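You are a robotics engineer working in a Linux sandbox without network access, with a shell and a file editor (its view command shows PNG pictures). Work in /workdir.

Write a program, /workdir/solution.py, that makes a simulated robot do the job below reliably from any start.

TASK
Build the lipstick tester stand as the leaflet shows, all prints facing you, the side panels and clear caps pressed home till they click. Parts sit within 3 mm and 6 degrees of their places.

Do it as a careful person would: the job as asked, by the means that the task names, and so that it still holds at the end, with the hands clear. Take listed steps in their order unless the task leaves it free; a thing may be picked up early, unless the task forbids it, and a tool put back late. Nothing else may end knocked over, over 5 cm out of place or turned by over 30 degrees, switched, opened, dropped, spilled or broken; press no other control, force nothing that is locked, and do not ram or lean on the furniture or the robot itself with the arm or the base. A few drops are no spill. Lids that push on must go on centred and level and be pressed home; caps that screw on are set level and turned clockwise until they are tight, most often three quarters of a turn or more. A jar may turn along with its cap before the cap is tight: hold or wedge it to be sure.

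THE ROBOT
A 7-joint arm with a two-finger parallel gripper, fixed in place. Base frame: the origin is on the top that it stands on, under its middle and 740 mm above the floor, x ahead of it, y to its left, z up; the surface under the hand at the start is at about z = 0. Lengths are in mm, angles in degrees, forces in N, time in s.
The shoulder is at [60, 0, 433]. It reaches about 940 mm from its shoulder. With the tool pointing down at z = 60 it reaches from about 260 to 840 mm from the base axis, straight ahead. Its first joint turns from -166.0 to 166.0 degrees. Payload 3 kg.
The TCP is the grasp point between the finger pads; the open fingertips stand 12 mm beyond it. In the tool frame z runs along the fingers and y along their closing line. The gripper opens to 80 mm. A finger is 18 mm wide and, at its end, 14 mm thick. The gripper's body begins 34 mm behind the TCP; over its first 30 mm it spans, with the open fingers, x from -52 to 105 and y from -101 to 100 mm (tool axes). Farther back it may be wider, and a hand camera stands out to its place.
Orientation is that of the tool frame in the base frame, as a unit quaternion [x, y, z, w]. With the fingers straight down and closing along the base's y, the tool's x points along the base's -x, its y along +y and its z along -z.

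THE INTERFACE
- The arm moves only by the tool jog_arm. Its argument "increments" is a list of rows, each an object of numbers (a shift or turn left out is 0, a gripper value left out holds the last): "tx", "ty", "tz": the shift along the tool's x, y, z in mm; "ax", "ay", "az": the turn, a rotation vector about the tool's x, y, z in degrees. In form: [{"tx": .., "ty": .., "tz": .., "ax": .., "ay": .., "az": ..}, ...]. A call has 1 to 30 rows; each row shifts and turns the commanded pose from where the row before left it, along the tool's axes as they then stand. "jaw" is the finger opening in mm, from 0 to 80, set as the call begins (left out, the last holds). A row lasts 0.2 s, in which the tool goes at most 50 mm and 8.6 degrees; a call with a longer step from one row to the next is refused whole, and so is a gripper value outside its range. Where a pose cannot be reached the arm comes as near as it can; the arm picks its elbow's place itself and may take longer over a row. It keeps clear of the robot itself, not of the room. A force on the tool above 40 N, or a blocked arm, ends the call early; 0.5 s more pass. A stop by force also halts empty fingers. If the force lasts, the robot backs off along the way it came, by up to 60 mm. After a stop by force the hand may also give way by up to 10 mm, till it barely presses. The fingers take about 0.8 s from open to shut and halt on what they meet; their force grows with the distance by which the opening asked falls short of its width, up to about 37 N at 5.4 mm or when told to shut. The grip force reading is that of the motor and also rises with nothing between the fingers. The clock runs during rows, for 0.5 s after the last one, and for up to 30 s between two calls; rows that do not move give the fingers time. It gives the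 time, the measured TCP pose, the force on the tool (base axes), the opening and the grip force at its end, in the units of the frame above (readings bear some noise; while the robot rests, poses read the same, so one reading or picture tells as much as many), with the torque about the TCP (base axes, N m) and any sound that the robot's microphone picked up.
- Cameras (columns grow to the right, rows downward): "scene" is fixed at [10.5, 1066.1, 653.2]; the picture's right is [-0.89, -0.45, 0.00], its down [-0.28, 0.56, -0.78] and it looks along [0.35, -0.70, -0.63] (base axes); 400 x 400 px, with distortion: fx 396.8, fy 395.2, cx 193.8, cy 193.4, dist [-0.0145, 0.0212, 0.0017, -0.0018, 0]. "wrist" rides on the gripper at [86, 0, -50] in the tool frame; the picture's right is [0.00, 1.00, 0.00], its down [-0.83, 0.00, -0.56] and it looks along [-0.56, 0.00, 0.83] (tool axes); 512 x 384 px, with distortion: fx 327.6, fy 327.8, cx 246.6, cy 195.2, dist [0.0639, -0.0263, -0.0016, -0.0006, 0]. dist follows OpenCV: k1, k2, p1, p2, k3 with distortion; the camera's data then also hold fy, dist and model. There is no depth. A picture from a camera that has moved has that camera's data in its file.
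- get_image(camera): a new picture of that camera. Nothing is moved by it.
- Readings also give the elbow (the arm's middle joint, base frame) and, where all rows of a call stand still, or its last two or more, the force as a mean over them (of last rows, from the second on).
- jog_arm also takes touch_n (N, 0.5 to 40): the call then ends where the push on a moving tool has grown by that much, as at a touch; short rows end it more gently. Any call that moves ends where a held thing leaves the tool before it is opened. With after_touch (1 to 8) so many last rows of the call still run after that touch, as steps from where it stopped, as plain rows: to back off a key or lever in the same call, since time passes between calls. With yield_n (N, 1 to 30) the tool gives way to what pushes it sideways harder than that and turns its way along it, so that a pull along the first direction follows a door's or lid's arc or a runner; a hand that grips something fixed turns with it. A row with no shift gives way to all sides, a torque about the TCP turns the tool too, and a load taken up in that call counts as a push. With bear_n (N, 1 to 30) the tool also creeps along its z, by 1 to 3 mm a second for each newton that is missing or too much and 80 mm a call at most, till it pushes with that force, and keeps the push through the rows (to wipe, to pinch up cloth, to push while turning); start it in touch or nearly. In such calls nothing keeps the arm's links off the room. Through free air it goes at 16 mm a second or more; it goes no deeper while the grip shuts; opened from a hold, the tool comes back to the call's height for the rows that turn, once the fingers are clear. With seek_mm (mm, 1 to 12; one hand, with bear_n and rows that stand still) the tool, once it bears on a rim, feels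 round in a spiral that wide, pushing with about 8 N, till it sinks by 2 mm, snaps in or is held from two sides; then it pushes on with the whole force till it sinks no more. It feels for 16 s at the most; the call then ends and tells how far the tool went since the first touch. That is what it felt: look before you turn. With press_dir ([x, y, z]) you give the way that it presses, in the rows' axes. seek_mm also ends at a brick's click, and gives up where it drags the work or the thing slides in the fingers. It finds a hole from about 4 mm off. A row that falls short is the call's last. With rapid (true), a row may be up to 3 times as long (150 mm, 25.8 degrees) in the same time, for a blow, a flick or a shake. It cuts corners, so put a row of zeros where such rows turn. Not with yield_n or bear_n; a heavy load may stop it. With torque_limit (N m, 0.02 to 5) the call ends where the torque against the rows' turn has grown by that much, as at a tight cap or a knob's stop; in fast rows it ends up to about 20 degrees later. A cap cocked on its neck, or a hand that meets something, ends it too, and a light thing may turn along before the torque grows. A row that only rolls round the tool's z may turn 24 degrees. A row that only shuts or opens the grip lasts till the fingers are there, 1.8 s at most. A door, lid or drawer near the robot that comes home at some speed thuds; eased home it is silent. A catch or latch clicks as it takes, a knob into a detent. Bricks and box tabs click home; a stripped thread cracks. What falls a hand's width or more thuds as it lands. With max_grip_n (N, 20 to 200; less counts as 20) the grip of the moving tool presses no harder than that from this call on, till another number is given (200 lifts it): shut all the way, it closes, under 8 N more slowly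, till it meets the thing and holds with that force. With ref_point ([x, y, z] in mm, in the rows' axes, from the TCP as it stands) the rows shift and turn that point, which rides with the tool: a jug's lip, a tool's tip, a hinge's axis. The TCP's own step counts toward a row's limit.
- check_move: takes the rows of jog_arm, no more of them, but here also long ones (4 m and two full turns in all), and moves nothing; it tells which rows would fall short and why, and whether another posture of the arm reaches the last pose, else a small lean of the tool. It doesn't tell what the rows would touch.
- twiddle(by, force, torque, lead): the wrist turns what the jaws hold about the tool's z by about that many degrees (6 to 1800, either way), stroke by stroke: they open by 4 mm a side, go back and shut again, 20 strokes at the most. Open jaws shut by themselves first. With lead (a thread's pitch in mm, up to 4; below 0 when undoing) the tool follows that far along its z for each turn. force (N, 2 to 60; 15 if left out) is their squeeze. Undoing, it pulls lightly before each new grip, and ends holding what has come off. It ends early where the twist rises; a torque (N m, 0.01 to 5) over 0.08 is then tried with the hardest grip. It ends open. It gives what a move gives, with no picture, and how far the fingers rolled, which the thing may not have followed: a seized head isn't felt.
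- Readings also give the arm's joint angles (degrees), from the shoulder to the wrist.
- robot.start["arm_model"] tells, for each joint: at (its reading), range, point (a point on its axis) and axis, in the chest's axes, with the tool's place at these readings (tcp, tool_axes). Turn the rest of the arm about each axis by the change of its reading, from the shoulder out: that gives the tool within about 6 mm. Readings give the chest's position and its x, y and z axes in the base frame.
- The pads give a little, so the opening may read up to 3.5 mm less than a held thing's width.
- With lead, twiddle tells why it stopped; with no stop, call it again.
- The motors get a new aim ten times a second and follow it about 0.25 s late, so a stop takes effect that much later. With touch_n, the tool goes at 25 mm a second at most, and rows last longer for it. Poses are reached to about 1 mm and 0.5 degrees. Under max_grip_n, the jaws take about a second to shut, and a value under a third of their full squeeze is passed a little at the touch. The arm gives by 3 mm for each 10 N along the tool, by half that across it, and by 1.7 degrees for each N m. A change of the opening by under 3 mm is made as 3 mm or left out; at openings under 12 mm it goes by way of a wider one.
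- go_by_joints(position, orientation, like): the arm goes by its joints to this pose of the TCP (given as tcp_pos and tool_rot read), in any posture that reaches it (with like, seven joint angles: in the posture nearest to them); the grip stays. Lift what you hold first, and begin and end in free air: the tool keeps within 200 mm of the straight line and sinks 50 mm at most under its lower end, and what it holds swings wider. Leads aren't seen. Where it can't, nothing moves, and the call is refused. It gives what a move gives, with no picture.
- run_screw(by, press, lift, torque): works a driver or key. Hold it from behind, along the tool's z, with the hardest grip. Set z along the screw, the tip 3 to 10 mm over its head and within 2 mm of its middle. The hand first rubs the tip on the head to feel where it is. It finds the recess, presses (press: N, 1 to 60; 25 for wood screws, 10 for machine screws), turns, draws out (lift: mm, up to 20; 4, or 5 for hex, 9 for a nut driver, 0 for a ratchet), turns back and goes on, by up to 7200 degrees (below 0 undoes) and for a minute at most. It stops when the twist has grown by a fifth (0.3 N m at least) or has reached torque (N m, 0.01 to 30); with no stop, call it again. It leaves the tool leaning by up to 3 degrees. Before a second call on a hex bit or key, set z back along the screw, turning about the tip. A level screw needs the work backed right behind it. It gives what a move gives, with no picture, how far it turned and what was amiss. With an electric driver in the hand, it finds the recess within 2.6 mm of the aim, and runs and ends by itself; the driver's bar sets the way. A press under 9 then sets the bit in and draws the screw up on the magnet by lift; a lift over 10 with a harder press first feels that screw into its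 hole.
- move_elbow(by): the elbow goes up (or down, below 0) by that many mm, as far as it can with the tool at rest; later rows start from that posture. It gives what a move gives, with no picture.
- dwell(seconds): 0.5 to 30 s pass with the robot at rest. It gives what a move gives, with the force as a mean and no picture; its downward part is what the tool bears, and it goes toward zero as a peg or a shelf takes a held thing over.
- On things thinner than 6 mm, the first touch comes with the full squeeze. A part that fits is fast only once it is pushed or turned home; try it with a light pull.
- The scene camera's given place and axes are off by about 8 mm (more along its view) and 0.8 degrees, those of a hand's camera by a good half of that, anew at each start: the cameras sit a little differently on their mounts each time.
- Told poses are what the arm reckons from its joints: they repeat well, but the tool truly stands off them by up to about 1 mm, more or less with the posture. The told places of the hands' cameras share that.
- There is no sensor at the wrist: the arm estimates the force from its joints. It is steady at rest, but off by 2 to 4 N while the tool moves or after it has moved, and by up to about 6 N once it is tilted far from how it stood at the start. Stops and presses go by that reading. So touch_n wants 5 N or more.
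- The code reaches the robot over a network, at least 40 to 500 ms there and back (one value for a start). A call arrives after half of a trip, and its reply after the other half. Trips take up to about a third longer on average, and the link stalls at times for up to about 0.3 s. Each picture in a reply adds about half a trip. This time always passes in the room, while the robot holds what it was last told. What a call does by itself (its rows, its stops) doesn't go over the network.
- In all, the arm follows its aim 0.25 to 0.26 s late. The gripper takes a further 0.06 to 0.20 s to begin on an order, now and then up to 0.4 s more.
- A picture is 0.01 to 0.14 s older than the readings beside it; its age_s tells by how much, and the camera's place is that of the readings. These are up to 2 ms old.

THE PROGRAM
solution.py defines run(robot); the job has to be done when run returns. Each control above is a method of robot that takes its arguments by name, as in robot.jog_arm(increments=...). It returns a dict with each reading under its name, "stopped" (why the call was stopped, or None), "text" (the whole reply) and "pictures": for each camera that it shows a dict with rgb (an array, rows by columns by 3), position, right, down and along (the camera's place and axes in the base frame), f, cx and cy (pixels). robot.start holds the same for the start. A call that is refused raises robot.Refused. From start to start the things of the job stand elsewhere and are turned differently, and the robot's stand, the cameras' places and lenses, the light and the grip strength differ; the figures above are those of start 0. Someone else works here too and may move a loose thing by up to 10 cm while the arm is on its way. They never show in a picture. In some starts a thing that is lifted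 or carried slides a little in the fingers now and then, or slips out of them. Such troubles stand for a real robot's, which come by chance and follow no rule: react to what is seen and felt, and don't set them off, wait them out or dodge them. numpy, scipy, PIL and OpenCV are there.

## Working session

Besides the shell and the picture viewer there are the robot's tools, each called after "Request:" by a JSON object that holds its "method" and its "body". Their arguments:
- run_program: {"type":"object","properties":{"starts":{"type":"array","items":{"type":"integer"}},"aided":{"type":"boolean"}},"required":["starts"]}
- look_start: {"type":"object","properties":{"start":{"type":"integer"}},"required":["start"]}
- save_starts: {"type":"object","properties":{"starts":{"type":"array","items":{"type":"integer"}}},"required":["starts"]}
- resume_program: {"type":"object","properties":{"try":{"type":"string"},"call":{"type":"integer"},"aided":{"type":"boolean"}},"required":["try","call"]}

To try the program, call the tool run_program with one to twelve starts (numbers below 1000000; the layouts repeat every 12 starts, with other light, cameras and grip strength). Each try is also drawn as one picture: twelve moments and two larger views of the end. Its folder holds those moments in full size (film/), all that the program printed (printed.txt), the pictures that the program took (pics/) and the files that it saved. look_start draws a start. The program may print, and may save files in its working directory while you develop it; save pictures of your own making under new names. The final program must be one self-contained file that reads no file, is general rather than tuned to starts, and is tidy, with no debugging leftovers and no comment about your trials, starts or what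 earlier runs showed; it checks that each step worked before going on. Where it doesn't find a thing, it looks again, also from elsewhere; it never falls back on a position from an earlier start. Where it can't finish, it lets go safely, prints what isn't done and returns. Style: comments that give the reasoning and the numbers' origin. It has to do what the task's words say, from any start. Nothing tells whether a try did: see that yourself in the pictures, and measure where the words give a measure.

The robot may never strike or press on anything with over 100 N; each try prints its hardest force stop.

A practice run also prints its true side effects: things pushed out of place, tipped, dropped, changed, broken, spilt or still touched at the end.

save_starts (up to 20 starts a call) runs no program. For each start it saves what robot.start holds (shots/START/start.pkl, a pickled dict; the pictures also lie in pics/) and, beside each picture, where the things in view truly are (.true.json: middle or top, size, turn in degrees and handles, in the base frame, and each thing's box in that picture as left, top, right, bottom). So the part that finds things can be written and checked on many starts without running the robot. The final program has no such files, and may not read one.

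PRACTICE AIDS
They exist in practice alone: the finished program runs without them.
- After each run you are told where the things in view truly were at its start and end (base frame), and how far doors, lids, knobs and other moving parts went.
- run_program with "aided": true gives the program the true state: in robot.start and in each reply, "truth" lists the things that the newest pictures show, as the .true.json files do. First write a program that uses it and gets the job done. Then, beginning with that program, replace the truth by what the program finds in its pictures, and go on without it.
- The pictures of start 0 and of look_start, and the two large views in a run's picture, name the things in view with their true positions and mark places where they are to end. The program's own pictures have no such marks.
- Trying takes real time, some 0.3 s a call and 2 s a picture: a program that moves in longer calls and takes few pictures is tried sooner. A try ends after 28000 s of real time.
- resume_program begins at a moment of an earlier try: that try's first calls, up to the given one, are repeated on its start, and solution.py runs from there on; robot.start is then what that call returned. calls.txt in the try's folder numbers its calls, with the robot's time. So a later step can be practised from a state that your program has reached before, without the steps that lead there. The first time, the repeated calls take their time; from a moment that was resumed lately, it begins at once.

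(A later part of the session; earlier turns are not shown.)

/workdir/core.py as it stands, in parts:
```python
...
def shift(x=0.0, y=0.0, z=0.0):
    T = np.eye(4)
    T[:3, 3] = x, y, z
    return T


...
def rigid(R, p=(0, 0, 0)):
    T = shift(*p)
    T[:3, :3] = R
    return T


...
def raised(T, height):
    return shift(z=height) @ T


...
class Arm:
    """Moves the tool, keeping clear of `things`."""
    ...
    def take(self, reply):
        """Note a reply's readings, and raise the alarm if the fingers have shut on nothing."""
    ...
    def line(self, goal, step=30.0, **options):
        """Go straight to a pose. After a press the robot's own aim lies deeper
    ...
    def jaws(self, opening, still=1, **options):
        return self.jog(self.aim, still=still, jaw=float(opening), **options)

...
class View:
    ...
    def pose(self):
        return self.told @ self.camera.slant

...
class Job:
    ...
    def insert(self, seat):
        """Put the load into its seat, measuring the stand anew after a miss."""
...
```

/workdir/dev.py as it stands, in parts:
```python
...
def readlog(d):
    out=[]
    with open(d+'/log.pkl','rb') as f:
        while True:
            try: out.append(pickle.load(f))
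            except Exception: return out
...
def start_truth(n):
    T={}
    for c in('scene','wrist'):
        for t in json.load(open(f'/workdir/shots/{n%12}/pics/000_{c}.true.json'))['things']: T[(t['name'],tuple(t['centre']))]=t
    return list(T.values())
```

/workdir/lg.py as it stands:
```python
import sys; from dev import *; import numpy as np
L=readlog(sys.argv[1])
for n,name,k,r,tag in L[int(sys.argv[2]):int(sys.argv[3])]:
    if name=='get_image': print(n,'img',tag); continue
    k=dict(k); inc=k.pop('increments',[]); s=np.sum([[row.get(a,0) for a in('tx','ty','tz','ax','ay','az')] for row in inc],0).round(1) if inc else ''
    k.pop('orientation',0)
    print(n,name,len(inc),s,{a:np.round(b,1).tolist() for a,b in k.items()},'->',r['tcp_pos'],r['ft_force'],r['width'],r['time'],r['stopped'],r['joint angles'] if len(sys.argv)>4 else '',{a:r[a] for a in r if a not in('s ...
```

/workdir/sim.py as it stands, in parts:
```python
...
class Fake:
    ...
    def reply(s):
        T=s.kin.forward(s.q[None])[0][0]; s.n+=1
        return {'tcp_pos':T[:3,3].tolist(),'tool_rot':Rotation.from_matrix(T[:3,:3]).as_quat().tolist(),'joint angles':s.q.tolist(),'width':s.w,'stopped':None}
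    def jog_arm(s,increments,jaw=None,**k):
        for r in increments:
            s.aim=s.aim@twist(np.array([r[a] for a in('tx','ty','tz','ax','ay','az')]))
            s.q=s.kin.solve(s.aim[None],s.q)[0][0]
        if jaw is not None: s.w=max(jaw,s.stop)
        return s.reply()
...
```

View /workdir/runs/031_start36/film.png

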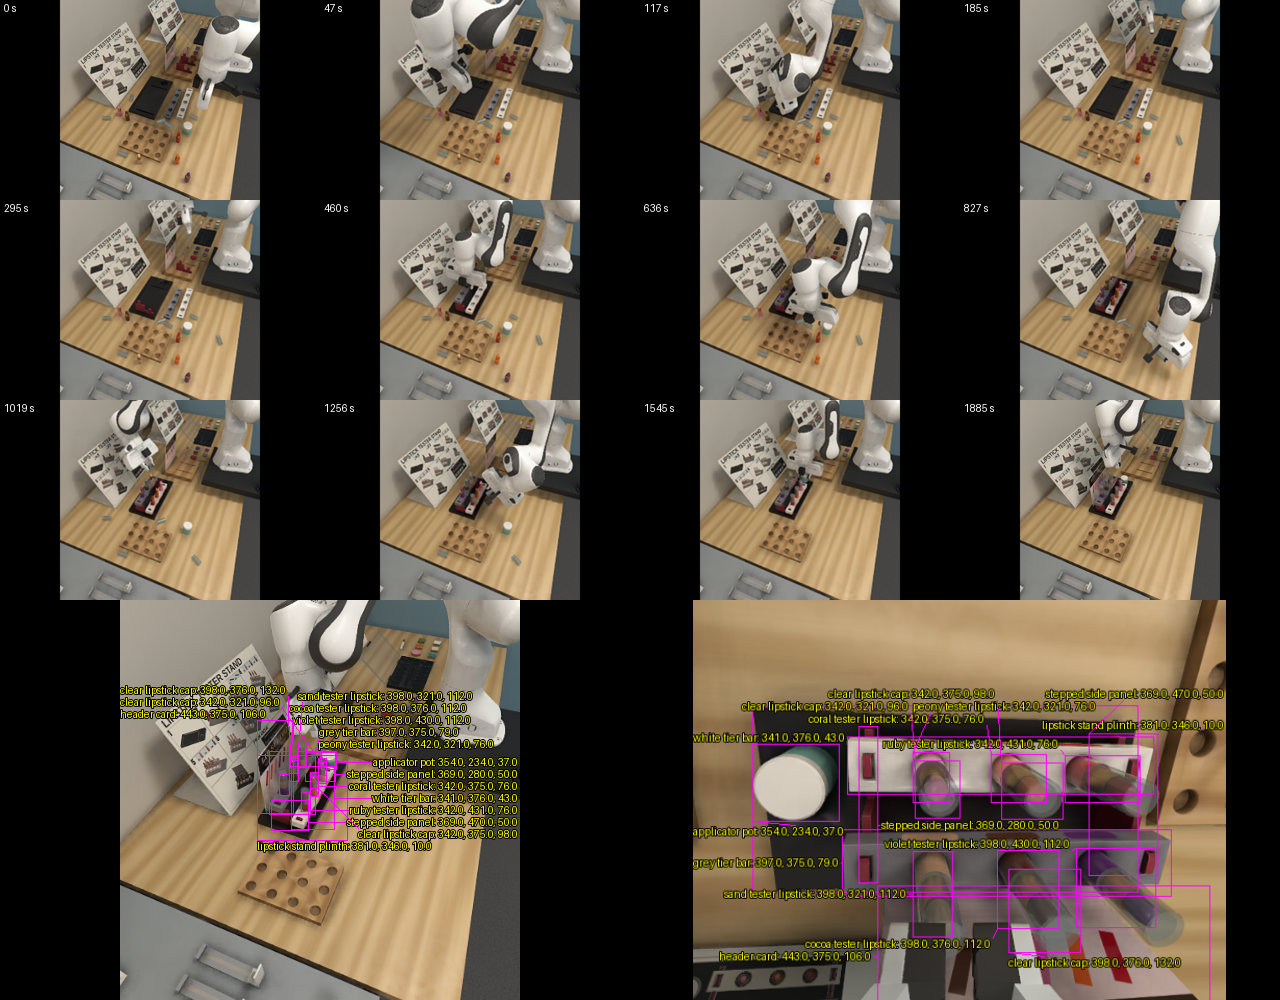

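```bash
cd /workdir && python3 lg.py runs/031_start36 620 641 | cut -c1-260; echo; python3 lg.py runs/031_start37 566 586 | cut -c1-260
```

```text
620 go_by_joints 0  {'position': [114.6, 381.4, 96.8], 'like': [89.5, 32.1, -1.5, 131.1, -19.7, 52.9, -39.4]} -> [115.1, 382.0, 97.3] [-1.0, -0.4, -0.4] 20.0 1252.0 None  {}
621 go_by_joints 0  {'position': [195.2, 388.9, 117.5], 'like': [82.5, 28.1, -1.4, 134.8, -44.8, 49.4, -79.6]} -> [195.4, 389.3, 117.6] [-0.5, 1.0, -1.0] 20.0 1254.1 None  {}
622 go_by_joints 0  {'position': [258.9, 392.3, 139.7], 'like': [75.5, 24.2, -1.4, 138.4, -69.9, 45.8, -119.8]} -> [259.5, 392.4, 139.8] [0.5, 0.5, -1.3] 20.0 1256.1 None  {}
623 go_by_joints 0  {'position': [305.1, 388.0, 160.3], 'like': [68.5, 20.3, -1.3, 142.1, -95.0, 42.2, -160.0]} -> [305.4, 388.1, 160.5] [1.7, -0.8, -0.8] 20.0 1258.2 None  {}
624 go_by_joints 0  {'position': [335.4, 373.3, 177.0], 'like': [61.4, 16.3, -1.2, 145.7, -120.0, 38.7, -200.2]} -> [335.2, 373.7, 176.7] [1.0, 0.8, -1.6] 20.0 1260.3 None  {}
625 jog_arm 1 [15.  -0.5 12.7 -0.  -0.  -0.1] {} -> [335.7, 373.2, 157.7] [1.9, -0.3, -1.6] 20.0 1261.4 None  {}
626 img 
627 jog_arm 25 [46.7  0.  39.2  0.   0.   0. ] {'touch_n': 5} -> [336.3, 373.4, 103.6] [1.6, 1.4, -0.3] 20.0 1267.9 stopped in row 24: the force on the tool changed by as much as was asked; the commanded pose now lies on the row's line, as far along as the too
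628 jog_arm 2 [ 0. -0.  0.  0.  0.  0.] {'jaw': 32.0} -> [336.3, 373.4, 103.5] [1.6, 1.2, -1.7] 32.0 1269.4 None  {'heard': 'snap'}
629 jog_arm 4 [-42.1   0.2 -35.3   0.    0.    0. ] {} -> [335.8, 373.3, 157.8] [2.3, 1.0, -1.8] 32.0 1271.2 None  {}
630 go_by_joints 0  {'position': [321.3, 345.2, 146.9], 'like': [58.0, 19.3, 0.1, 143.8, -81.3, 33.1, -173.8]} -> [321.2, 345.2, 147.1] [1.1, 0.8, -1.0] 32.0 1274.1 None  {}
631 go_by_joints 0  {'position': [313.8, 356.3, 150.0], 'like': [55.5, 18.7, 0.0, 143.3, -40.7, 26.2, -150.4]} -> [313.9, 356.5, 150.0] [1.2, 0.4, 0.4] 32.0 1276.2 None  {}
632 go_by_joints 0  {'position': [341.4, 374.9, 165.5], 'like': [53.1, 18.1, 0.0, 142.7, 0.0, 19.2, -126.9]} -> [341.7, 375.0, 165.6] [-0.3, -0.8, 1.5] 32.0 1278.4 None  {}
633 jog_arm 1 [-0.3  0.2  0.1 -0.2  0.1 -0.2] {} -> [340.8, 374.6, 165.8] [0.2, 0.7, 0.5] 32.0 1279.5 None  {}
634 jog_arm 2 [0. 0. 0. 0. 0. 0.] {'jaw': 0.0, 'max_grip_n': 20} -> [341.3, 374.8, 165.5] [0.3, 0.5, 0.3] 0.0 1281.8 None  {}
635 jog_arm 16 [ 0.  0. 38.  0.  0.  0.] {'touch_n': 5} -> [341.2, 375.0, 131.7] [1.2, 0.9, 0.2] 0.0 1286.0 stopped in row 16: the force on the tool changed by as much as was asked; the commanded pose now lies on the row's line, as far along as the tool got  {
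636 jog_arm 9 [0. 0. 0. 0. 0. 0.] {'bear_n': 23, 'press_dir': [-0.0, -0.0, 1.0]} -> [342.4, 376.9, 131.1] [-1.5, -0.3, 22.5] 0.0 1288.8 None  {}
637 jog_arm 9 [ 0.  0. -0.  0.  0.  0.] {'bear_n': 30, 'press_dir': [-0.0, -0.0, 1.0]} -> [342.5, 377.6, 130.9] [-2.9, -0.7, 30.1] 0.0 1291.5 None  {}
638 jog_arm 2 [ -1.1   2.7 -34.6  -0.1  -0.1   0.1] {} -> [340.0, 372.2, 152.0] [1.7, 1.4, -1.5] 0.0 1292.8 None  {}
639 jog_arm 1 [  1.4  -2.6 -13.5   0.3  -0.1   0. ] {} -> [342.0, 374.4, 165.7] [-0.1, 0.5, -0.4] 0.0 1294.0 None  {}
640 go_by_joints 0  {'position': [341.3, 377.1, 182.9], 'like': [51.3, 16.2, 1.9, 139.7, -1.6, 28.6, -88.1]} -> [341.3, 377.4, 183.3] [1.1, 1.3, -0.5] 0.0 1297.8 None  {}

566 jog_arm 2 [ 14.1  -0.  -14.1   0.    0.    0. ] {} -> [436.0, 229.3, 36.6] [-1.2, -0.7, -2.2] 20.3 1053.2 None  {}
567 jog_arm 1 [ 14.5   0.5 -14.2  -0.   -0.1   0.1] {} -> [435.6, 230.2, 56.4] [-2.2, 0.2, -4.4] 20.3 1058.4 None  {}
568 go_by_joints 0  {'position': [482.0, 180.3, 110.4], 'like': [68.4, 37.0, -37.4, 133.1, 24.1, 32.8, 49.8]} -> [482.2, 180.2, 110.6] [-0.9, -0.8, -1.9] 20.3 1060.9 None  {}
569 go_by_joints 0  {'position': [572.3, 98.0, 202.0], 'like': [94.0, 59.9, -61.5, 140.1, 44.2, 6.8, 50.1]} -> [572.0, 97.5, 202.0] [-1.1, 1.6, -2.6] 20.3 1062.7 None  {}
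570 jog_arm 2 [32.   0.4 31.7  0.   0.1 -0.1] {} -> [573.0, 98.4, 156.6] [-1.2, 2.3, -1.4] 20.3 1063.9 None  {}
571 img 
572 jog_arm 25 [43.1  0.  43.1  0.   0.   0. ] {'touch_n': 5} -> [572.6, 98.5, 103.2] [1.2, 1.5, -0.1] 20.3 1070.1 stopped in row 24: the force on the tool changed by as much as was asked; the commanded pose now lies on the row's line, as far along as the tool
573 jog_arm 2 [0. 0. 0. 0. 0. 0.] {'jaw': 32.3} -> [572.6, 98.4, 103.2] [1.2, 1.5, -1.4] 32.2 1071.5 None  {'heard': 'snap'}
574 jog_arm 4 [-38.8  -0.2 -39.    0.1  -0.    0.1] {} -> [572.3, 98.5, 158.1] [0.5, 1.0, -1.3] 32.2 1073.1 None  {}
575 go_by_joints 0  {'position': [509.5, 144.3, 144.6], 'like': [83.2, 41.2, -51.7, 139.0, 31.4, 22.3, 61.3]} -> [509.5, 143.9, 144.8] [-0.2, 0.5, -2.4] 32.2 1076.9 None  {}
576 go_by_joints 0  {'position': [512.9, 125.2, 115.7], 'like': [46.5, 30.9, -25.7, 135.7, 15.0, 24.2, 59.0]} -> [513.1, 125.6, 115.9] [-1.7, 0.2, -1.5] 32.2 1079.0 None  {}
577 go_by_joints 0  {'position': [576.5, 93.7, 185.5], 'like': [10.3, 21.0, -0.0, 132.2, 0.0, 26.8, 55.3]} -> [576.9, 93.4, 185.5] [1.8, 0.7, -4.1] 32.2 1081.1 None  {}
578 jog_arm 1 [ 0.4 -0.  20.  -0.1 -0.2 -0. ] {} -> [576.9, 93.6, 165.6] [-1.9, -0.2, -1.7] 32.2 1082.0 None  {}
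579 jog_arm 2 [0. 0. 0. 0. 0. 0.] {'jaw': 0.0, 'max_grip_n': 20} -> [576.8, 93.6, 165.3] [-1.9, -0.2, -1.6] 0.0 1084.4 None  {}
580 jog_arm 16 [ 0.  0. 38.  0.  0.  0.] {'touch_n': 5} -> [577.2, 94.1, 131.4] [0.0, -0.1, -2.4] 0.0 1088.6 stopped in row 16: the force on the tool changed by as much as was asked; the commanded pose now lies on the row's line, as far along as the tool got  
581 jog_arm 9 [0. 0. 0. 0. 0. 0.] {'bear_n': 23, 'press_dir': [0.0, -0.0, 1.0]} -> [580.3, 95.1, 130.5] [-4.1, -0.6, 24.2] 0.0 1091.2 None  {}
582 jog_arm 9 [0. 0. 0. 0. 0. 0.] {'bear_n': 30, 'press_dir': [0.0, -0.0, 1.0]} -> [580.6, 94.9, 130.4] [-4.5, 0.3, 30.9] 0.0 1093.8 None  {}
583 jog_arm 2 [  1.9  -3.4 -35.1   0.7   0.3  -0. ] {} -> [572.4, 92.7, 150.3] [-1.3, -1.2, -3.6] 0.0 1095.0 None  {}
584 jog_arm 1 [ -2.1   3.5 -15.2  -0.5  -0.   -0.1] {} -> [577.2, 94.2, 165.1] [-2.0, -0.2, -2.4] 0.0 1096.1 None  {}
585 go_by_joints 0  {'position': [551.5, 133.3, 250.5], 'like': [16.3, 15.2, -0.0, 125.5, -5.1, 52.2, 49.2]} -> [552.3, 133.0, 250.5] [-0.4, -0.3, -0.6] 0.0 1098.3 None  {}
```

```bash
cd /workdir && awk '$1>=774' runs/031_start36/trace.txt | grep 'plan\|feel\| fit\|refine card' | sed 's/  */ /g' | cut -c1-210; python3 lg.py runs/031_start36 779 798 | cut -c1-230;  awk '$1>=700' runs/031_start37/trace.txt | grep 'plan\|feel\| fit\|refine card' | sed 's/  */ /g' | cut -c1-210
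```

```text
 776 1560 218 fit pot(353.6 234.2 10.0 y-90.1) 0.58
 779 1565 220 refine card(381.4 53.3 4.0 y-91.2) [V779] -> 0.77 now card(381.9 53.0 4.0 y-91.3)
 781 1567 220 refine card(381.9 53.0 4.0 y-91.3) [V779 V781] -> 0.78 now card(382.0 53.0 4.0 y-91.3)
 781 1567 220 plan card(382.0 53.0 4.0 y-91.3) (440.8 374.6 6.0 y-90.1) 34 [] 9 -> [way(c2.0 grasp(28 0 185 lean20 c1.0) yaw89 tilt20 o15) (440.8 374.6 6.0 y-90.1)]
 785 1574 221 refine card(382.0 53.0 4.0 y-91.3) [V785] -> 0.31 now card(382.0 53.0 4.0 y-91.2)
 785 1574 221 refine card(382.0 53.0 4.0 y-91.2) [V779 V781 V785] -> 0.75 now card(382.0 53.0 4.0 y-91.3)
 794 1591 221 feel_in (440.7 346.6 191.3 y-90.1 t160.0) 14 -> [-0.03 True]
 798 1597 221 fit card(441.2 375.3 6.0 y-89.9 t2.9) 0.52
 801 1602 222 fit card(441.6 375.2 6.0 y-90.0 t2.9) 0.62
 804 1606 222 fit card(441.6 375.1 6.0 y-90.0 t3.0) 0.60
 806 1609 222 refine card(441.6 375.1 6.0 y-90.0 t3.0) [V806] -> 0.67 now card(443.2 375.4 7.9 y-90.1 t3.7)
 808 1611 223 refine card(443.2 375.4 7.9 y-90.1 t3.7) [V806 V808] -> 0.63 now card(443.3 375.3 7.0 y-90.0 t3.6)
 810 1614 223 refine card(443.3 375.3 7.0 y-90.0 t3.6) [V806 V808 V810] -> 0.67 now card(442.7 375.4 7.3 y-90.0 t3.5)
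 810 1614 223 plan card(442.7 375.4 7.3 y-90.0 t3.5) (440.8 374.6 6.0 y-90.1) 34 [] 9 -> [way(c0.0 grasp(28 0 182 lean0 c0.0) yaw90 tilt3 o15) (440.8 374.6 6.0 y-90.1)]
 815 1621 223 refine card(442.7 375.4 7.3 y-90.0 t3.5) [V815] -> 0.39 now card(441.2 374.3 3.4 y-89.9 t3.0)
 815 1621 223 refine card(441.2 374.3 3.4 y-89.9 t3.0) [V806 V808 V810 V815] -> 0.63 now card(442.5 375.3 7.0 y-90.1 t3.4)
 822 1635 224 feel_in (440.8 346.6 188.0 y-90.1 t180.0) 14 -> [1.10 True]
 828 1644 224 fit card(441.1 374.6 6.0 y-90.1 t2.8) 0.65
 832 1651 225 fit card(441.3 374.5 6.0 y-90.2 t2.8) 0.65
 834 1653 225 fit card(441.3 374.4 6.0 y-90.2 t2.8) 0.61
 836 1656 226 refine card(441.3 374.4 6.0 y-90.2 t2.8) [V836] -> 0.68 now card(442.4 374.7 7.3 y-90.0 t3.5)
 838 1658 226 refine card(442.4 374.7 7.3 y-90.0 t3.5) [V836 V838] -> 0.67 now card(443.0 373.8 8.3 y-90.1 t3.7)
 840 1661 226 refine card(443.0 373.8 8.3 y-90.1 t3.7) [V836 V838 V840] -> 0.65 now card(442.9 374.0 7.3 y-90.1 t3.6)
 840 1661 226 plan card(442.9 374.0 7.3 y-90.1 t3.6) (440.8 374.6 6.0 y-90.1) 34 [] 9 -> [way(c0.0 grasp(28 0 182 lean0 c0.0) yaw90 tilt4 o15) (440.8 374.6 6.0 y-90.1)]
 845 1670 227 refine card(442.9 374.0 7.3 y-90.1 t3.6) [V845] -> 0.36 now card(441.4 373.4 3.0 y-90.0 t3.0)
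 845 1670 227 refine card(441.4 373.4 3.0 y-90.0 t3.0) [V836 V838 V840 V845] -> 0.60 now card(442.7 374.1 6.8 y-90.1 t3.4)
 852 1683 227 feel_in (440.8 346.6 188.0 y-90.1 t180.0) 14 -> [0.80 True]
 858 1692 228 fit card(441.1 374.5 6.0 y-90.1 t2.7) 0.55
 862 1699 229 fit card(441.1 374.5 6.0 y-90.2 t2.6) 0.54
 865 1703 230 fit card(441.4 374.5 6.0 y-90.1 t2.9) 0.59
 867 1706 230 refine card(441.4 374.5 6.0 y-90.1 t2.9) [V867] -> 0.67 now card(442.8 375.0 7.9 y-89.9 t3.7)
 869 1708 230 refine card(442.8 375.0 7.9 y-89.9 t3.7) [V867 V869] -> 0.68 now card(443.3 374.9 7.8 y-89.9 t3.8)
 871 1711 231 refine card(443.3 374.9 7.8 y-89.9 t3.8) [V867 V869 V871] -> 0.70 now card(442.9 374.9 7.4 y-90.0 t3.6)
 871 1711 231 plan card(442.9 374.9 7.4 y-90.0 t3.6) (440.8 374.6 6.0 y-90.1) 34 [] 9 -> [way(c0.0 grasp(28 0 182 lean0 c0.0) yaw90 tilt4 o15) (440.8 374.6 6.0 y-90.1)]
 877 1722 232 refine card(442.9 374.9 7.4 y-90.0 t3.6) [V877] -> 0.37 now card(441.1 373.2 3.1 y-90.0 t3.0)
 877 1722 232 refine card(441.1 373.2 3.1 y-90.0 t3.0) [V867 V869 V871 V877] -> 0.65 now card(442.7 374.8 6.9 y-90.0 t3.5)
 884 1735 232 feel_in (440.8 346.6 188.0 y-90.1 t180.0) 14 -> [0.50 True]
 891 1746 233 fit card(441.2 374.3 6.0 y-90.0 t2.7) 0.55
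 895 1753 234 fit card(441.3 374.5 6.0 y-90.0 t2.9) 0.58
 898 1758 235 fit card(441.1 374.5 6.0 y-90.1 t3.1) 0.58
 900 1760 235 refine card(441.1 374.5 6.0 y-90.1 t3.1) [V900] -> 0.68 now card(443.5 373.5 7.9 y-90.2)
 902 1762 236 refine card(443.5 373.5 7.9 y-90.2) [V900 V902] -> 0.70 now card(442.3 373.9 6.8 y-90.1 t2.3)
 904 1765 236 refine card(442.3 373.9 6.8 y-90.1 t2.3) [V900 V902 V904] -> 0.67 now card(442.5 374.0 6.7 y-90.1 t2.2)
 904 1765 236 plan card(442.5 374.0 6.7 y-90.1 t2.2) (440.9 374.6 6.0 y-90.1) 34 [] 9 -> [way(c0.0 grasp(28 0 182 lean0 c0.0) yaw90 tilt2 o15) (440.9 374.6 6.0 y-90.1)]
 910 1776 237 refine card(442.5 374.0 6.7 y-90.1 t2.2) [V910] -> 0.43 now card(440.4 372.7 5.2 y-90.0 t2.8)
 910 1776 238 refine card(440.4 372.7 5.2 y-90.0 t2.8) [V900 V902 V904 V910] -> 0.65 now card(442.4 374.0 6.6 y-90.1 t2.3)
 919 1810 238 feel_in (440.8 346.6 188.0 y-90.1 t180.0) 14 -> [-0.10 True]
 927 1822 239 fit card(441.3 375.2 6.0 y-90.2 t2.8) 0.59
 930 1826 239 fit card(441.7 375.1 6.0 y-90.0 t3.0) 0.59
 934 1833 240 fit card(441.9 375.1 6.0 y-90.1 t3.0) 0.54
 937 1838 241 refine card(441.9 375.1 6.0 y-90.1 t3.0) [V937] -> 0.76 now card(441.6 375.0 6.4 y-90.1 t3.1)
 940 1842 242 refine card(441.6 375.0 6.4 y-90.1 t3.1) [V937 V940] -> 0.68 now card(442.1 374.9 7.6 y-90.0 t3.4)
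 943 1847 242 refine card(442.1 374.9 7.6 y-90.0 t3.4) [V937 V940 V943] -> 0.70 now card(442.2 375.2 7.5 y-90.0 t3.4)
 943 1847 242 plan card(442.2 375.2 7.5 y-90.0 t3.4) (441.1 374.5 6.0 y-90.1) 34 [] 9 -> [way(c0.0 grasp(28 0 182 lean0 c0.0) yaw90 tilt3 o15) (441.1 374.5 6.0 y-90.1)]
 948 1856 243 refine card(442.2 375.2 7.5 y-90.0 t3.4) [V948] -> 0.39 now card(440.9 373.7 5.8 y-89.9 t2.8)
 948 1856 243 refine card(440.9 373.7 5.8 y-89.9 t2.8) [V937 V940 V943 V948] -> 0.67 now card(441.9 375.2 6.6 y-90.0 t3.2)
 955 1870 243 feel_in (441.0 346.5 188.0 y-90.1 t180.0) 14 -> [0.90 True]
 962 1881 244 fit card(441.0 374.9 6.0 y-90.0) 0.64
779 img 
780 jog_arm 1 [-1.6 11.8  0.   2.4  0.3  1.6] {} -> [344.6, 82.8, 346.0] [0.7, -0.6, -0.7] 51.8 1567.4 None  {}
781 img 
782 jog_arm 2 [ 0.  0. -0.  0.  0.  0.] {'jaw': 15.0} -> [344.8, 82.6, 346.1] [0.7, -0.6, -0.6] 14.8 1570.0 None  {}
783 go_by_joints 0  {'position': [385.0, 43.7, 241.0], 'like': [9.8, -11.3, 3.4, 163.9, -31.3, 37.6, -49.0]} -> [385.3, 43.6, 241.0] [0.6, 2.0, -0.4] 14.8 1572.5 None  {}
784 jog_arm 1 [-0.1  0.3 -0.  -0.  -0.2 -0. ] {} -> [385.0, 44.1, 241.2] [-0.2, 1.6, -1.0] 14.8 1573.6 None  {}
785 img 
786 jog_arm 1 [-0.  0. 10.  0. -0.  0.] {} -> [383.6, 40.4, 231.7] [0.0, 1.5, -0.7] 14.8 1575.6 None  {}
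787 jog_arm 9 [-0.  0. 45.  0.  0.  0.] {'touch_n': 9} -> [383.2, 24.6, 188.8] [1.5, 0.8, 1.1] 14.8 1578.3 None  {}
788 jog_arm 2 [-0.  0.  0.  0.  0.  0.] {'jaw': 0.0, 'max_grip_n': 200} -> [383.2, 24.7, 189.0] [1.6, 0.9, 1.1] 2.8 1579.9 None  {}
789 jog_arm 2 [  6.8   0.3 -18.8   0.    0.    0. ] {} -> [382.9, 25.6, 209.0] [2.4, 1.3, -2.7] 2.8 1581.2 None  {}
790 jog_arm 1 [  6.1   1.3 -18.7  -0.1  -0.4  -0. ] {} -> [382.7, 25.4, 229.4] [0.4, 0.6, -2.3] 2.8 1582.5 None  {}
791 go_by_joints 0  {'position': [440.7, 346.6, 225.3], 'like': [45.7, 19.9, 0.4, 123.1, -17.4, 53.1, -31.4]} -> [440.8, 346.9, 225.2] [0.7, 1.4, -1.8] 2.8 1585.0 None  {}
792 jog_arm 1 [ 0.3  0.1 -0.  -0.  -0.   0.1] {} -> [440.8, 346.6, 225.2] [0.4, 1.6, -1.6] 2.8 1586.2 None  {}
793 img 
794 jog_arm 16 [-13.7   0.   37.6   0.    0.    0. ] {'touch_n': 5} -> [440.8, 347.3, 191.3] [0.5, -0.1, -0.1] 2.8 1591.0 stopped in row 16: the force on the tool changed by as much as was asked; the commanded pose now lies on the
795 jog_arm 9 [ 0. -0.  0.  0.  0.  0.] {'jaw': 6.5} -> [440.8, 347.3, 191.3] [0.5, 0.4, -0.8] 7.4 1593.7 None  {}
796 jog_arm 3 [ 11.6  -0.  -32.    0.    0.    0. ] {} -> [440.3, 346.7, 225.4] [-0.1, 1.9, 0.2] 7.4 1595.2 None  {}
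797 jog_arm 3 [  7.4  75.6 -41.   11.5   0.9   7.2] {} -> [362.4, 355.5, 261.0] [-0.3, 2.0, 0.7] 7.4 1597.0 None  {}
 711 1343 217 feel_in (486.7 -14.4 50.0 y-135.0 t180.0) 10 -> [-0.50 True]
 719 1355 219 fit pot(485.7 -14.2 10.0 y-135.0) 0.61
 722 1360 220 refine card(391.8 -153.9 3.5 y-136.0) [V722] -> 0.73 now card(392.2 -153.5 3.5 y-136.6)
 724 1361 221 refine card(392.2 -153.5 3.5 y-136.6) [V722 V724] -> 0.74 now card(392.2 -153.5 3.5 y-136.5)
 724 1361 221 plan card(392.2 -153.5 3.5 y-136.5) (646.7 23.7 6.0 y-135.0) 34 [] 9 -> [way(c0.4 grasp(28 0 184 lean10 c0.2) yaw44 tilt10 o15) (646.7 23.7 6.0 y-135.0)]
 729 1368 221 refine card(392.2 -153.5 3.5 y-136.5) [V729] -> 0.72 now card(392.6 -153.8 3.5 y-136.4)
 729 1368 221 refine card(392.6 -153.8 3.5 y-136.4) [V722 V724 V729] -> 0.69 now card(392.2 -153.4 3.5 y-136.5)
 738 1386 222 feel_in (626.9 3.9 189.7 y-135.0 t170.0) 14 -> [0.03 True]
 745 1397 223 fit card(646.6 23.2 6.0 y-134.8) 0.69
```

```bash
cd /workdir && cat > t29.py <<'EOF'
import sys,dev,re,numpy as np
for d in sys.argv[1:]:
    L=dev.readlog(d); print(d)
    for l in open(d+'/trace.txt'):
        if '> press cap' in l:
            n=int(l.split()[0]); z0=float(l.split('(')[1].split()[2]); out=[]
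            for m,name,k,r,_ in L[n-4:n+14]:
                if name=='jog_arm' and ('touch_n' in k or 'bear_n' in k or r.get('heard') or (m==n-1)):
                    out.append('%s%s z%.1f f%.0f%s'%('T' if 'touch_n' in k else 'B%d'%k['bear_n'] if 'bear_n' in k else 'J',"",r['tcp_pos'][2]-z0,r['ft_force'][2],' '+str(r['heard']) if r.get('heard') else ''))
            print(' ',n,z0,' | '.join(out))
EOF
python3 t29.py runs/031_start36 runs/031_start37 runs/029_start2 runs/029_start3; python3 - <<'EOF'
import dev
L=dev.readlog('/workdir/runs/031_start36')
for n in (627,628,635,636): print(L[n][3]['text'][:700],'\n')
EOF
```

```text
runs/031_start36
  467 110.0 T z29.2 f1 | J z29.2 f-0 | T z57.7 f3 | B23 z56.0 f24 snap
  515 110.0 T z48.0 f1 | B12 z29.7 f2 | J z29.4 f0 | T z57.7 f1 | B23 z56.0 f23 snap
  569 74.0 T z47.0 f-0 | B12 z28.7 f12 | J z80.0 f-1 | T z57.6 f0 | B23 z55.9 f23 snap
  629 74.0 T z29.6 f-0 | J z29.5 f-2 snap | T z57.7 f0 | B23 z57.1 f22 | B30 z56.9 f30
  714 110.0 T z28.7 f0 | J z28.5 f-1 | T z57.9 f-1 | B23 z55.9 f22 snap
  744 74.0 T z29.0 f-1 | J z29.0 f-2 | T z57.5 f3 | B23 z55.9 f23 snap
runs/031_start37
  425 110.0 T z28.9 f-2 | J z28.6 f-4 | T z57.4 f-2 | B23 z55.5 f24 snap
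  470 110.0 T z28.9 f-1 | J z28.8 f-2 | T z57.3 f-1 | B23 z55.7 f24 snap
  502 110.0 T z28.9 f-0 | J z28.8 f-2 | T z57.3 f0 | B23 z55.4 f23 snap
  574 74.0 T z29.2 f-0 | J z29.2 f-1 snap | T z57.4 f-2 | B23 z56.5 f24 | B30 z56.4 f31
  636 74.0 T z29.5 f2 | J z29.4 f-0 | T z57.4 f0 | B23 z55.6 f23 snap
runs/029_start2
  427 110.0 T z47.4 f-1 | B12 z28.9 f13 | J z78.5 f1 | T z57.9 f2 | B23 z56.0 f24 snap
  587 74.0 T z29.1 f2 | J z29.1 f2 | T z58.2 f1 | B23 z56.2 f24 snap
  638 74.0 T z28.5 f2 | J z28.4 f0 snap | T z58.1 f2 | B23 z57.4 f24 | B30 z57.3 f30
  696 74.0 T z28.6 f1 | J z28.5 f0 | T z57.8 f2 | B23 z56.3 f23 snap
  727 110.0 T z29.6 f-0 | J z29.6 f-2 | T z58.1 f1 | B23 z56.1 f23 snap
  781 110.0 T z29.4 f-0 | J z29.3 f-2 | T z57.9 f2 | B23 z56.2 f23 snap
runs/029_start3
  388 110.0 T z28.1 f2 | J z28.1 f0 | T z58.1 f4 | B23 z56.1 f24 snap
  440 110.0 T z28.7 f2 | J z28.6 f0 | T z57.9 f3 | B23 z56.0 f24 snap
  498 74.0 T z48.9 f1 | B12 z48.4 f12 | B12 z29.8 f2 | J z29.0 f0 | T z57.8 f1 | B23 z56.1 f22 snap
  614 74.0 T z29.8 f2 | J z29.7 f0 | T z58.0 f2 | B23 z56.0 f24 snap
time: 1267.9
tcp_pos: [336.3, 373.4, 103.6]
tool_rot: [-0.116, 0.899, 0.056, 0.419]
ft_force: [1.6, 1.4, -0.3]
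torque: [-0.09, -0.07, 0.12]
width: 20.0
finger_force: 17.2
joint angles: [60.5, 29.8, 0.8, 140.1, -126.3, 43.8, -190.7]
elbow: [171.9, 198.9, 665.8]
joints allow a turn about the tool's z of: [360.0, -20.0]
chest position: [0.0, 0.0, 433.1]
chest axes: [[1.0, 0.0, 0.0], [0.0, 1.0, 0.0], [0.0, 0.0, 1.0]]
stopped in row 24: the force on the tool changed by as much as was asked; the commanded pose now lies on the row's line, as far along as the tool got 

time: 1269.4
tcp_pos: [336.3, 373.4, 103.5]
tool_rot: [-0.116, 0.899, 0.056, 0.419]
ft_force: [1.6, 1.2, -1.7]
mean force: [1.61, 1.34, -1.41]
torque: [-0.11, -0.06, 0.13]
width: 32.0
finger_force: 0.1
joint angles: [60.5, 29.8, 0.8, 140.1, -126.3, 43.8, -190.7]
elbow: [171.9, 198.9, 665.8]
joints allow a turn about the tool's z of: [360.0, -20.0]
chest position: [0.0, 0.0, 433.1]
chest axes: [[1.0, 0.0, 0.0], [0.0, 1.0, 0.0], [0.0, 0.0, 1.0]]
heard: snap 

time: 1286.0
tcp_pos: [341.2, 375.0, 131.7]
tool_rot: [1.0, 0.0, 0.001, 0.003]
ft_force: [1.2, 0.9, 0.2]
torque: [-0.13, 0.07, 0.12]
width: 0.0
finger_force: 16.0
joint angles: [52.1, 23.8, 0.7, 141.3, -2.2, 15.1, -125.1]
elbow: [184.1, 161.1, 688.9]
joints allow a turn about the tool's z of: [290.0, -130.0]
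chest position: [0.0, 0.0, 433.1]
chest axes: [[1.0, 0.0, 0.0], [0.0, 1.0, 0.0], [0.0, 0.0, 1.0]]
stopped in row 16: the force on the tool changed by as much as was asked; the commanded pose now lies on the row's line, as far along as the tool got 

time: 1288.8
tcp_pos: [342.4, 376.9, 131.1]
tool_rot: [1.0, 0.001, 0.001, 0.0]
ft_force: [-1.5, -0.3, 22.5]
mean force: [-1.08, -0.24, 20.34]
torque: [-0.04, 0.27, 0.24]
width: 0.0
finger_force: 16.1
joint angles: [51.7, 24.1, 1.1, 141.0, -2.2, 14.9, -125.2]
elbow: [185.0, 161.0, 687.9]
joints allow a turn about the tool's z of: [290.0, -130.0]
chest position: [-0.1, -0.1, 433.1]
chest axes: [[1.0, 0.0, 0.0003], [0.0, 1.0, 0.0003], [-0.0003, -0.0003, 1.0]] 
```

```bash
cd /workdir && cat > t30.py <<'EOF'
import sys,dev,re,numpy as np
for d in sys.argv[1:]:
    L=dev.readlog(d); print(d)
    ins=[(int(l.split()[0]),l.split('seat:')[1].strip()) for l in open(d+'/trace.txt') if '> insert' in l and 'cap' in l]
    for n,s in ins:
        out=[]; 
        for m,name,k,r,_ in L[n:n+40]:
            if name=='jog_arm' and ('touch_n' in k or 'bear_n' in k or r.get('heard') or k.get('jaw',0)>25):
                out.append('%d %s z%.1f f%s%s'%(m,'T' if 'touch_n' in k else 'B%d'%k['bear_n'] if 'bear_n' in k else 'J',r['tcp_pos'][2],np.round(r['ft_force']).astype(int).tolist(),' '+str(r['heard']).upper() if r.get('heard') else ''))
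                if k.get('jaw',0)>25: break
        R=dev.__dict__; from scipy.spatial.transform import Rotation as Ro
        print(' ',s,'lean %.0f'%np.degrees(np.arccos(-Ro.from_quat(r['tool_rot']).as_matrix()[2,2])),' | '.join(out))
EOF
python3 t30.py runs/031_start36 runs/031_start37 runs/029_start2 runs/029_start3
```

```text
runs/031_start36
  cap(-82,16) lean 3 448 J z118.8 f[0, 0, 0]
  cap(-28,16) lean 45 465 T z139.2 f[2, 0, 1] | 466 J z139.2 f[2, 0, 0]
  cap(26,16) lean 45 512 T z158.0 f[3, 0, 1] | 513 B12 z139.7 f[2, -1, 2] | 514 J z139.4 f[2, 0, 0]
  cap(-82,-40) lean 45 565 T z121.0 f[1, 1, 0] | 566 B12 z102.7 f[2, 0, 12] | 567 J z103.0 f[2, 1, 0]
  cap(-28,-40) lean 50 627 T z103.6 f[2, 1, 0] | 628 J z103.5 f[2, 1, -2] SNAP
  cap(-82,16) lean 45 712 T z138.7 f[3, 1, 0] | 713 J z138.5 f[3, 1, -1]
  cap(26,-40) lean 45 742 T z103.0 f[1, 0, -1] | 743 J z103.0 f[2, 0, -2]
runs/031_start37
  cap(-82,16) lean 45 423 T z138.9 f[-1, 1, -2] | 424 J z138.6 f[-1, 0, -4]
  cap(-28,16) lean 45 468 T z138.9 f[-3, -1, -1] | 469 J z138.8 f[-3, -1, -2]
  cap(26,16) lean 50 500 T z138.9 f[-4, -2, 0] | 501 J z138.8 f[-3, -1, -2]
  cap(-28,-40) lean 45 572 T z103.2 f[1, 2, 0] | 573 J z103.2 f[1, 2, -1] SNAP
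  cap(26,-40) lean 50 634 T z103.5 f[2, 2, 2] | 635 J z103.4 f[1, 2, 0]
  cap(-82,-40) lean 50 684 T z121.5 f[-1, 0, -1] | 685 B12 z101.6 f[-2, 0, 12] SNAP | 686 J z101.6 f[-1, -1, -4]
runs/029_start2
  cap(-82,16) lean 45 423 T z157.4 f[1, -3, -1] | 424 B12 z138.9 f[0, -1, 13] | 425 J z139.4 f[1, -2, 0]
  cap(-28,16) lean 45 481 T z177.8 f[2, 0, 0] | 500 T z177.6 f[0, -1, 1] | 512 T z177.7 f[0, -1, 1]
  cap(-82,-40) lean 50 585 T z103.1 f[0, -2, 2] | 586 J z103.1 f[0, -2, 2]
  cap(-28,-40) lean 45 636 T z102.5 f[0, 1, 2] | 637 J z102.4 f[0, 1, 0] SNAP
  cap(26,-40) lean 50 694 T z102.6 f[0, 2, 1] | 695 J z102.5 f[1, 2, 0]
  cap(-28,16) lean 45 725 T z139.6 f[0, -1, 0] | 726 J z139.6 f[0, 0, -2]
  cap(26,16) lean 50 779 T z139.4 f[0, 0, 0] | 780 J z139.3 f[1, 0, -2]
runs/029_start3
  cap(-82,16) lean 44 356 T z157.1 f[0, 2, 2] | 357 B12 z156.8 f[0, 3, 13] | 358 B12 z137.5 f[0, 0, 2] SNAP | 359 J z137.5 f[-1, 0, 0]
  cap(-28,16) lean 50 386 T z138.1 f[0, 1, 2] | 387 J z138.1 f[-1, 1, 0]
  cap(26,16) lean 45 438 T z138.7 f[1, 4, 2] | 439 J z138.6 f[1, 3, 0]
  cap(-82,-40) lean 50 494 T z122.9 f[-1, 0, 1] | 495 B12 z122.4 f[-1, 1, 12] | 496 B12 z103.8 f[-2, 2, 2] | 497 J z103.0 f[-1, 0, 0]
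  cap(-28,-40) lean 51 557 T z124.7 f[-1, 1, 2] | 558 B12 z124.5 f[-1, 2, 11] | 559 B12 z105.0 f[0, 0, 1] SNAP | 560 J z104.9 f[-1, 0, -1]
  cap(26,-40) lean 50 612 T z103.8 f[-1, 3, 2] | 613 J z103.7 f[-1, 2, 0]
```

```bash
cd /workdir && python3 - <<'EOF'
import dev
for n in (0,1,2,3):
  for t in dev.start_truth(n):
    if 'lipstick' in t['name'] and 'plinth' not in t['name']: print(n,{k:v for k,v in t.items() if k not in('box',)})
  if n==0: continue
  break
EOF
ls runs/031_start36 runs/031_start36/film; cat crop.py
```

```text
0 {'name': 'ruby tester lipstick', 'centre': [164.0, 555.0, 38.0], 'size': [21.0, 21.0, 75.0], 'yaw': 131.0, 'tilt': 0, 'foot_top_z': [0.0, 75.0]}
0 {'name': 'coral tester lipstick', 'centre': [135.0, 652.0, 38.0], 'size': [21.0, 21.0, 75.0], 'yaw': 151.0, 'tilt': 0, 'foot_top_z': [0.0, 75.0]}
0 {'name': 'peony tester lipstick', 'centre': [482.0, 523.0, 38.0], 'size': [21.0, 21.0, 75.0], 'yaw': -24.0, 'tilt': 0, 'foot_top_z': [0.0, 75.0]}
0 {'name': 'violet tester lipstick', 'centre': [76.0, 707.0, 38.0], 'size': [21.0, 21.0, 75.0], 'yaw': 88.0, 'tilt': 0, 'foot_top_z': [0.0, 75.0]}
0 {'name': 'cocoa tester lipstick', 'centre': [434.0, 535.0, 38.0], 'size': [21.0, 21.0, 75.0], 'yaw': 35.0, 'tilt': 0, 'foot_top_z': [0.0, 75.0]}
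0 {'name': 'sand tester lipstick', 'centre': [280.0, 711.0, 38.0], 'size': [21.0, 21.0, 75.0], 'yaw': -133.0, 'tilt': 0, 'foot_top_z': [0.0, 75.0]}
0 {'name': 'clear lipstick cap', 'centre': [130.0, 401.0, 11.0], 'size': [21.0, 21.0, 44.0], 'yaw': 172.0, 'tilt': 90, 'foot_top_z': [0.0, 21.0]}
0 {'name': 'clear lipstick cap', 'centre': [482.0, 402.0, 11.0], 'size': [21.0, 21.0, 44.0], 'yaw': -71.0, 'tilt': 90, 'foot_top_z': [0.0, 21.0]}
0 {'name': 'clear lipstick cap', 'centre': [534.0, 572.0, 11.0], 'size': [21.0, 21.0, 44.0], 'yaw': -161.0, 'tilt': 90, 'foot_top_z': [0.0, 21.0]}
1 {'name': 'ruby tester lipstick', 'centre': [594.0, 228.0, 38.0], 'size': [21.0, 21.0, 75.0], 'yaw': 79.0, 'tilt': 0, 'foot_top_z': [0.0, 75.0]}
1 {'name': 'coral tester lipstick', 'centre': [700.0, -1.0, 38.0], 'size': [21.0, 21.0, 75.0], 'yaw': -9.0, 'tilt': 0, 'foot_top_z': [0.0, 75.0]}
1 {'name': 'peony tester lipstick', 'centre': [836.0, 217.0, 38.0], 'size': [21.0, 21.0, 75.0], 'yaw': -93.0, 'tilt': 0, 'foot_top_z': [0.0, 75.0]}
1 {'name': 'violet tester lipstick', 'centre': [457.0, 391.0, 38.0], 'size': [21.0, 21.0, 75.0], 'yaw': -144.0, 'tilt': 0, 'foot_top_z': [0.0, 75.0]}
1 {'name': 'cocoa tester lipstick', 'centre': [492.0, 296.0, 38.0], 'size': [21.0, 21.0, 75.0], 'yaw': -35.0, 'tilt': 0, 'foot_top_z': [0.0, 75.0]}
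1 {'name': 'sand tester lipstick', 'centre': [885.0, 266.0, 38.0], 'size': [21.0, 21.0, 75.0], 'yaw': -69.0, 'tilt': 0, 'foot_top_z': [0.0, 75.0]}
1 {'name': 'clear lipstick cap', 'centre': [548.0, 260.0, 11.0], 'size': [21.0, 21.0, 44.0], 'yaw': 43.0, 'tilt': 90, 'foot_top_z': [0.0, 21.0]}
1 {'name': 'clear lipstick cap', 'centre': [505.0, 451.0, 11.0], 'size': [21.0, 21.0, 44.0], 'yaw': -152.0, 'tilt': 90, 'foot_top_z': [0.0, 21.0]}
1 {'name': 'clear lipstick cap', 'centre': [579.0, 435.0, 11.0], 'size': [21.0, 21.0, 44.0], 'yaw': -147.0, 'tilt': 90, 'foot_top_z': [0.0, 21.0]}
runs/031_start36:
calls.txt
film
film.png
log.pkl
pics
printed.txt
refused.txt
solution.py
states.pkl
trace.txt

runs/031_start36/film:
00_0s.png
01_47s.png
02_117s.png
03_185s.png
04_295s.png
05_460s.png
06_636s.png
07_827s.png
08_1019s.png
09_1256s.png
10_1545s.png
11_1885s.png
# crop.py DIR x y z scale n n n...
import ov,dev,cv2,sys,numpy as np
from core import *
d=sys.argv[1]; P=np.array(list(map(float,sys.argv[2:5]))); sc=float(sys.argv[5]); L=dev.readlog(d); S=ov.states(d); ims=[]
for n in map(int,sys.argv[6:]):
    v=ov.view_of(L,S,n); p=v.project(P); k=sc*norm(P-v.eye())/200
    M=np.array([[k,0,200-k*p[0]],[0,k,200-k*p[1]]]); im=cv2.warpAffine(v.rgb.astype(np.uint8),M,(400,400),flags=cv2.INTER_CUBIC); cv2.putText(im,str(n),(3,14),0,0.5,(255,255,0)); ims.append(im)
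cv2.imwrite('v/ov.png',ov.grid(ims,min(3,len(ims)))[...,::-1])
```

```bash
cd /workdir && cat > t31.py <<'EOF'
import sys,dev,glob,numpy as np,os
for d in sorted(glob.glob('runs/*')):
    if not os.path.exists(d+'/log.pkl'): continue
    L=dev.readlog(d); out=[]
    for m,name,k,r,_ in L:
        if r.get('heard') and 'snap' in str(r['heard']) and r['tcp_pos'][2]>85:
            out.append('%d%s(%.0f,%.0f,%.1f)f%.0f'%(m,'T' if 'touch_n' in k else 'B%d%s'%(k['bear_n'],'s'*('seek_mm' in k)) if 'bear_n' in k else 'J',*r['tcp_pos'],r['ft_force'][2]))
    if out: print(d[5:],' '.join(out))
EOF
python3 t31.py
```

```text
016_start0 10B18(397,376,166.3)f19
017_start14 290J(672,131,139.9)f-0
025_start1 656B22(658,93,165.3)f23 699B22(581,16,165.2)f23 767B22(580,93,129.4)f22 828B22(541,56,129.2)f22
026_start0 404B23(399,431,166.6)f22 457B23(399,378,166.2)f24 508B23(400,323,166.3)f24
026_start1 417B23(619,54,165.5)f24 449B23(581,15,165.4)f23 585B23(657,93,165.3)f23 615B23(616,131,129.2)f23 651B23(578,92,129.5)f21
029_start2 433B23(675,132,166.0)f24 593B23(639,176,130.2)f24 637J(590,144,102.4)f0 703B23(555,106,130.3)f23 732B23(634,97,166.1)f23 787B23(591,63,166.2)f23
029_start3 358B12s(438,-410,137.5)f2 395B23(380,-410,166.1)f24 445B23(325,-410,166.0)f24 504B23(433,-353,130.1)f22 559B12s(377,-343,105.0)f1 621B23(324,-353,130.0)f24
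031_start36 472B23(399,376,166.0)f24 521B23(399,322,166.0)f23 575B23(343,431,129.9)f23 628J(336,373,103.5)f-2 720B23(398,431,165.9)f22 751B23(342,323,129.9)f23
031_start37 431B23(657,92,165.5)f24 476B23(619,55,165.7)f24 508B23(581,16,165.4)f23 573J(573,98,103.2)f-1 643B23(542,57,129.6)f23 685B12(620,137,101.6)f12
```

```bash
cd /workdir && sed -n 624,630p runs/031_start36/calls.txt | cut -c1-150; cp solution.py sol_tracer.py; cat > solution.py <<'EOF'
import sys; sys.path.insert(0,'/workdir')
from core import *
def run(robot):
    def say(tag,r): print(tag,r['time'],r['tcp_pos'],r['ft_force'],r['width'],r.get('heard'),[ (t['centre'],t['tilt']) for t in r.get('truth',[]) if 'cap' in t['name']])
    say('start',robot.start)
    T=rigid(Rotation.from_quat(robot.start['tool_rot']).as_matrix(),robot.start['tcp_pos'])
    down=(-T[2,:3]).tolist()
    say('dwell',robot.dwell(seconds=3))
    for f in (5,8,12,16,20,24):
        say('bear%d'%f,robot.jog_arm(increments=[{'tz':0}]*8,bear_n=f,press_dir=down))
    say('open',robot.jog_arm(increments=[{'tz':0}]*3,jaw=32))
    say('dwell',robot.dwell(seconds=1))
EOF
```

```text
624 1260.3 s go_by_joints
625 1261.4 s jog_arm
626 1261.9 s get_image
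627 1267.9 s jog_arm
628 1269.4 s jog_arm
629 1271.2 s jog_arm
630 1274.1 s go_by_joints
```

Request:
{"method": "resume_program", "body": {"try": "031_start36", "call": 627}}

```text
start 36: the program ran to its end; ended at 1292 s after 9 calls; force stops 0; side effects: none; picture: runs/032_start36/film.png
truly, at the start (base frame, mm): lipstick stand plinth middle [381.0, 347.0, 10.0], turned -90.0 degrees; white tier bar middle [198.0, 327.0, 9.0], turned -88.0 degrees; ruby tester lipstick middle [164.0, 555.0, 38.0], turned 131.0 degrees; coral tester lipstick middle [135.0, 652.0, 38.0], turned 151.0 degrees; peony tester lipstick middle [482.0, 523.0, 38.0], turned -24.0 degrees; grey tier bar middle [255.0, 350.0, 9.0], turned -90.0 degrees; violet tester lipstick middle [76.0, 707.0, 38.0], turned 88.0 degrees; cocoa tester lipstick middle [434.0, 534.0, 38.0], turned 35.0 degrees; sand tester lipstick middle [280.0, 711.0, 38.0], turned -133.0 degrees; header card middle [383.0, 53.0, 104.0], turned -91.0 degrees; applicator pot middle [141.0, 489.0, 27.0], turned 25.0 degrees; stepped side panel middle [277.0, 96.0, 58.0], turned -91.0 degrees; stepped side panel middle [275.0, 16.0, 58.0], turned -91.0 degrees; clear lipstick cap middle [130.0, 401.0, 11.0], turned 172.0 degrees; clear lipstick cap middle [482.0, 402.0, 11.0], turned -71.0 degrees; clear lipstick cap middle [534.0, 572.0, 11.0], turned -161.0 degrees
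truly, at the end (base frame, mm): lipstick stand plinth middle [381.0, 346.0, 10.0], turned -90.0 degrees; white tier bar middle [341.0, 375.0, 43.0], turned -90.0 degrees; ruby tester lipstick middle [341.0, 430.0, 76.0], turned 70.0 degrees; coral tester lipstick middle [341.0, 376.0, 76.0], turned -78.0 degrees; peony tester lipstick middle [341.0, 320.0, 76.0], turned -174.0 degrees; grey tier bar middle [397.0, 375.0, 79.0], turned -90.0 degrees; violet tester lipstick middle [398.0, 430.0, 112.0], turned -167.0 degrees; cocoa tester lipstick middle [398.0, 376.0, 112.0], turned 139.0 degrees; sand tester lipstick middle [398.0, 321.0, 112.0], turned -43.0 degrees; header card middle [383.0, 53.0, 104.0], turned -91.0 degrees; applicator pot middle [141.0, 489.0, 27.0], turned 25.0 degrees; stepped side panel middle [369.0, 280.0, 50.0], turned -90.0 degrees; stepped side panel middle [369.0, 470.0, 50.0], turned -90.0 degrees; clear lipstick cap middle [62.0, 616.0, 11.0], turned 61.0 degrees; clear lipstick cap middle [398.0, 376.0, 132.0], turned -15.0 degrees; clear lipstick cap middle [341.0, 376.0, 96.0], turned 179.0 degrees
start 1267.9 [336.2, 373.6, 103.7] [1.6, 1.4, -0.3] 20.0 None []
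dwell 1271.8 [336.2, 373.6, 103.7] [1.6, 1.4, -0.5] 20.0 None []
bear5 1274.3 [336.2, 373.4, 103.5] [0.1, 1.0, 5.0] 20.0 None []
bear8 1276.8 [335.7, 373.5, 103.3] [1.0, 0.6, 7.8] 20.0 None []
bear12 1279.4 [336.0, 373.9, 102.1] [0.3, -1.1, 11.7] 20.0 snap []
bear16 1281.9 [336.0, 374.0, 101.9] [2.1, 0.0, 14.3] 20.0 None []
bear20 1284.5 [335.7, 374.1, 101.7] [1.9, -0.7, 19.5] 20.0 None []
bear24 1287.0 [336.2, 374.6, 95.5] [-0.4, -1.3, 19.4] 20.0 None []
open 1289.7 [335.7, 374.5, 95.8] [0.9, 0.5, -1.0] 32.0 None []
dwell 1291.6 [335.7, 374.5, 95.8] [1.1, 0.6, -1.1] 32.0 None []
```

```bash
cd /workdir && cat > solution.py <<'EOF'
import sys; sys.path.insert(0,'/workdir')
from core import *
def run(robot):
    arm=Arm.__new__(Arm); arm.robot=robot; arm.reply=robot.start; arm.clicked=False; arm.held=None; arm.take(robot.start); arm.aim=arm.pose; home=arm.pose
    def say(tag):
        r=robot.get_image(camera='wrist')
        print(tag,arm.pose[:3,3].round(1),arm.reply['ft_force'],arm.reply['torque'],arm.width,[(t['centre'],t['tilt'],t['foot_top_z']) for t in r.get('truth',[]) if 'card' in t['name']])
    say('start')
    arm.jaws(6.5,still=8); say('6.5')
    arm.jaws(4,still=8); say('4')
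    arm.jaws(14,still=8); say('14')
    arm.jaws(4,still=8); say('4')
    arm.line(raised(home,34),step=5); say('up')
    for dx in (-3,-2,-1,0,1,2,3):
        arm.jaws(30); arm.line(shift(dx)@raised(home,34)); arm.line(shift(dx)@home,step=10)
        arm.jaws(4,still=8); say('dx %d narrow'%dx)
        arm.jaws(30,still=12); say('   wide')
        arm.line(shift(dx)@raised(home,34))
EOF
```

```text
(no output)
```

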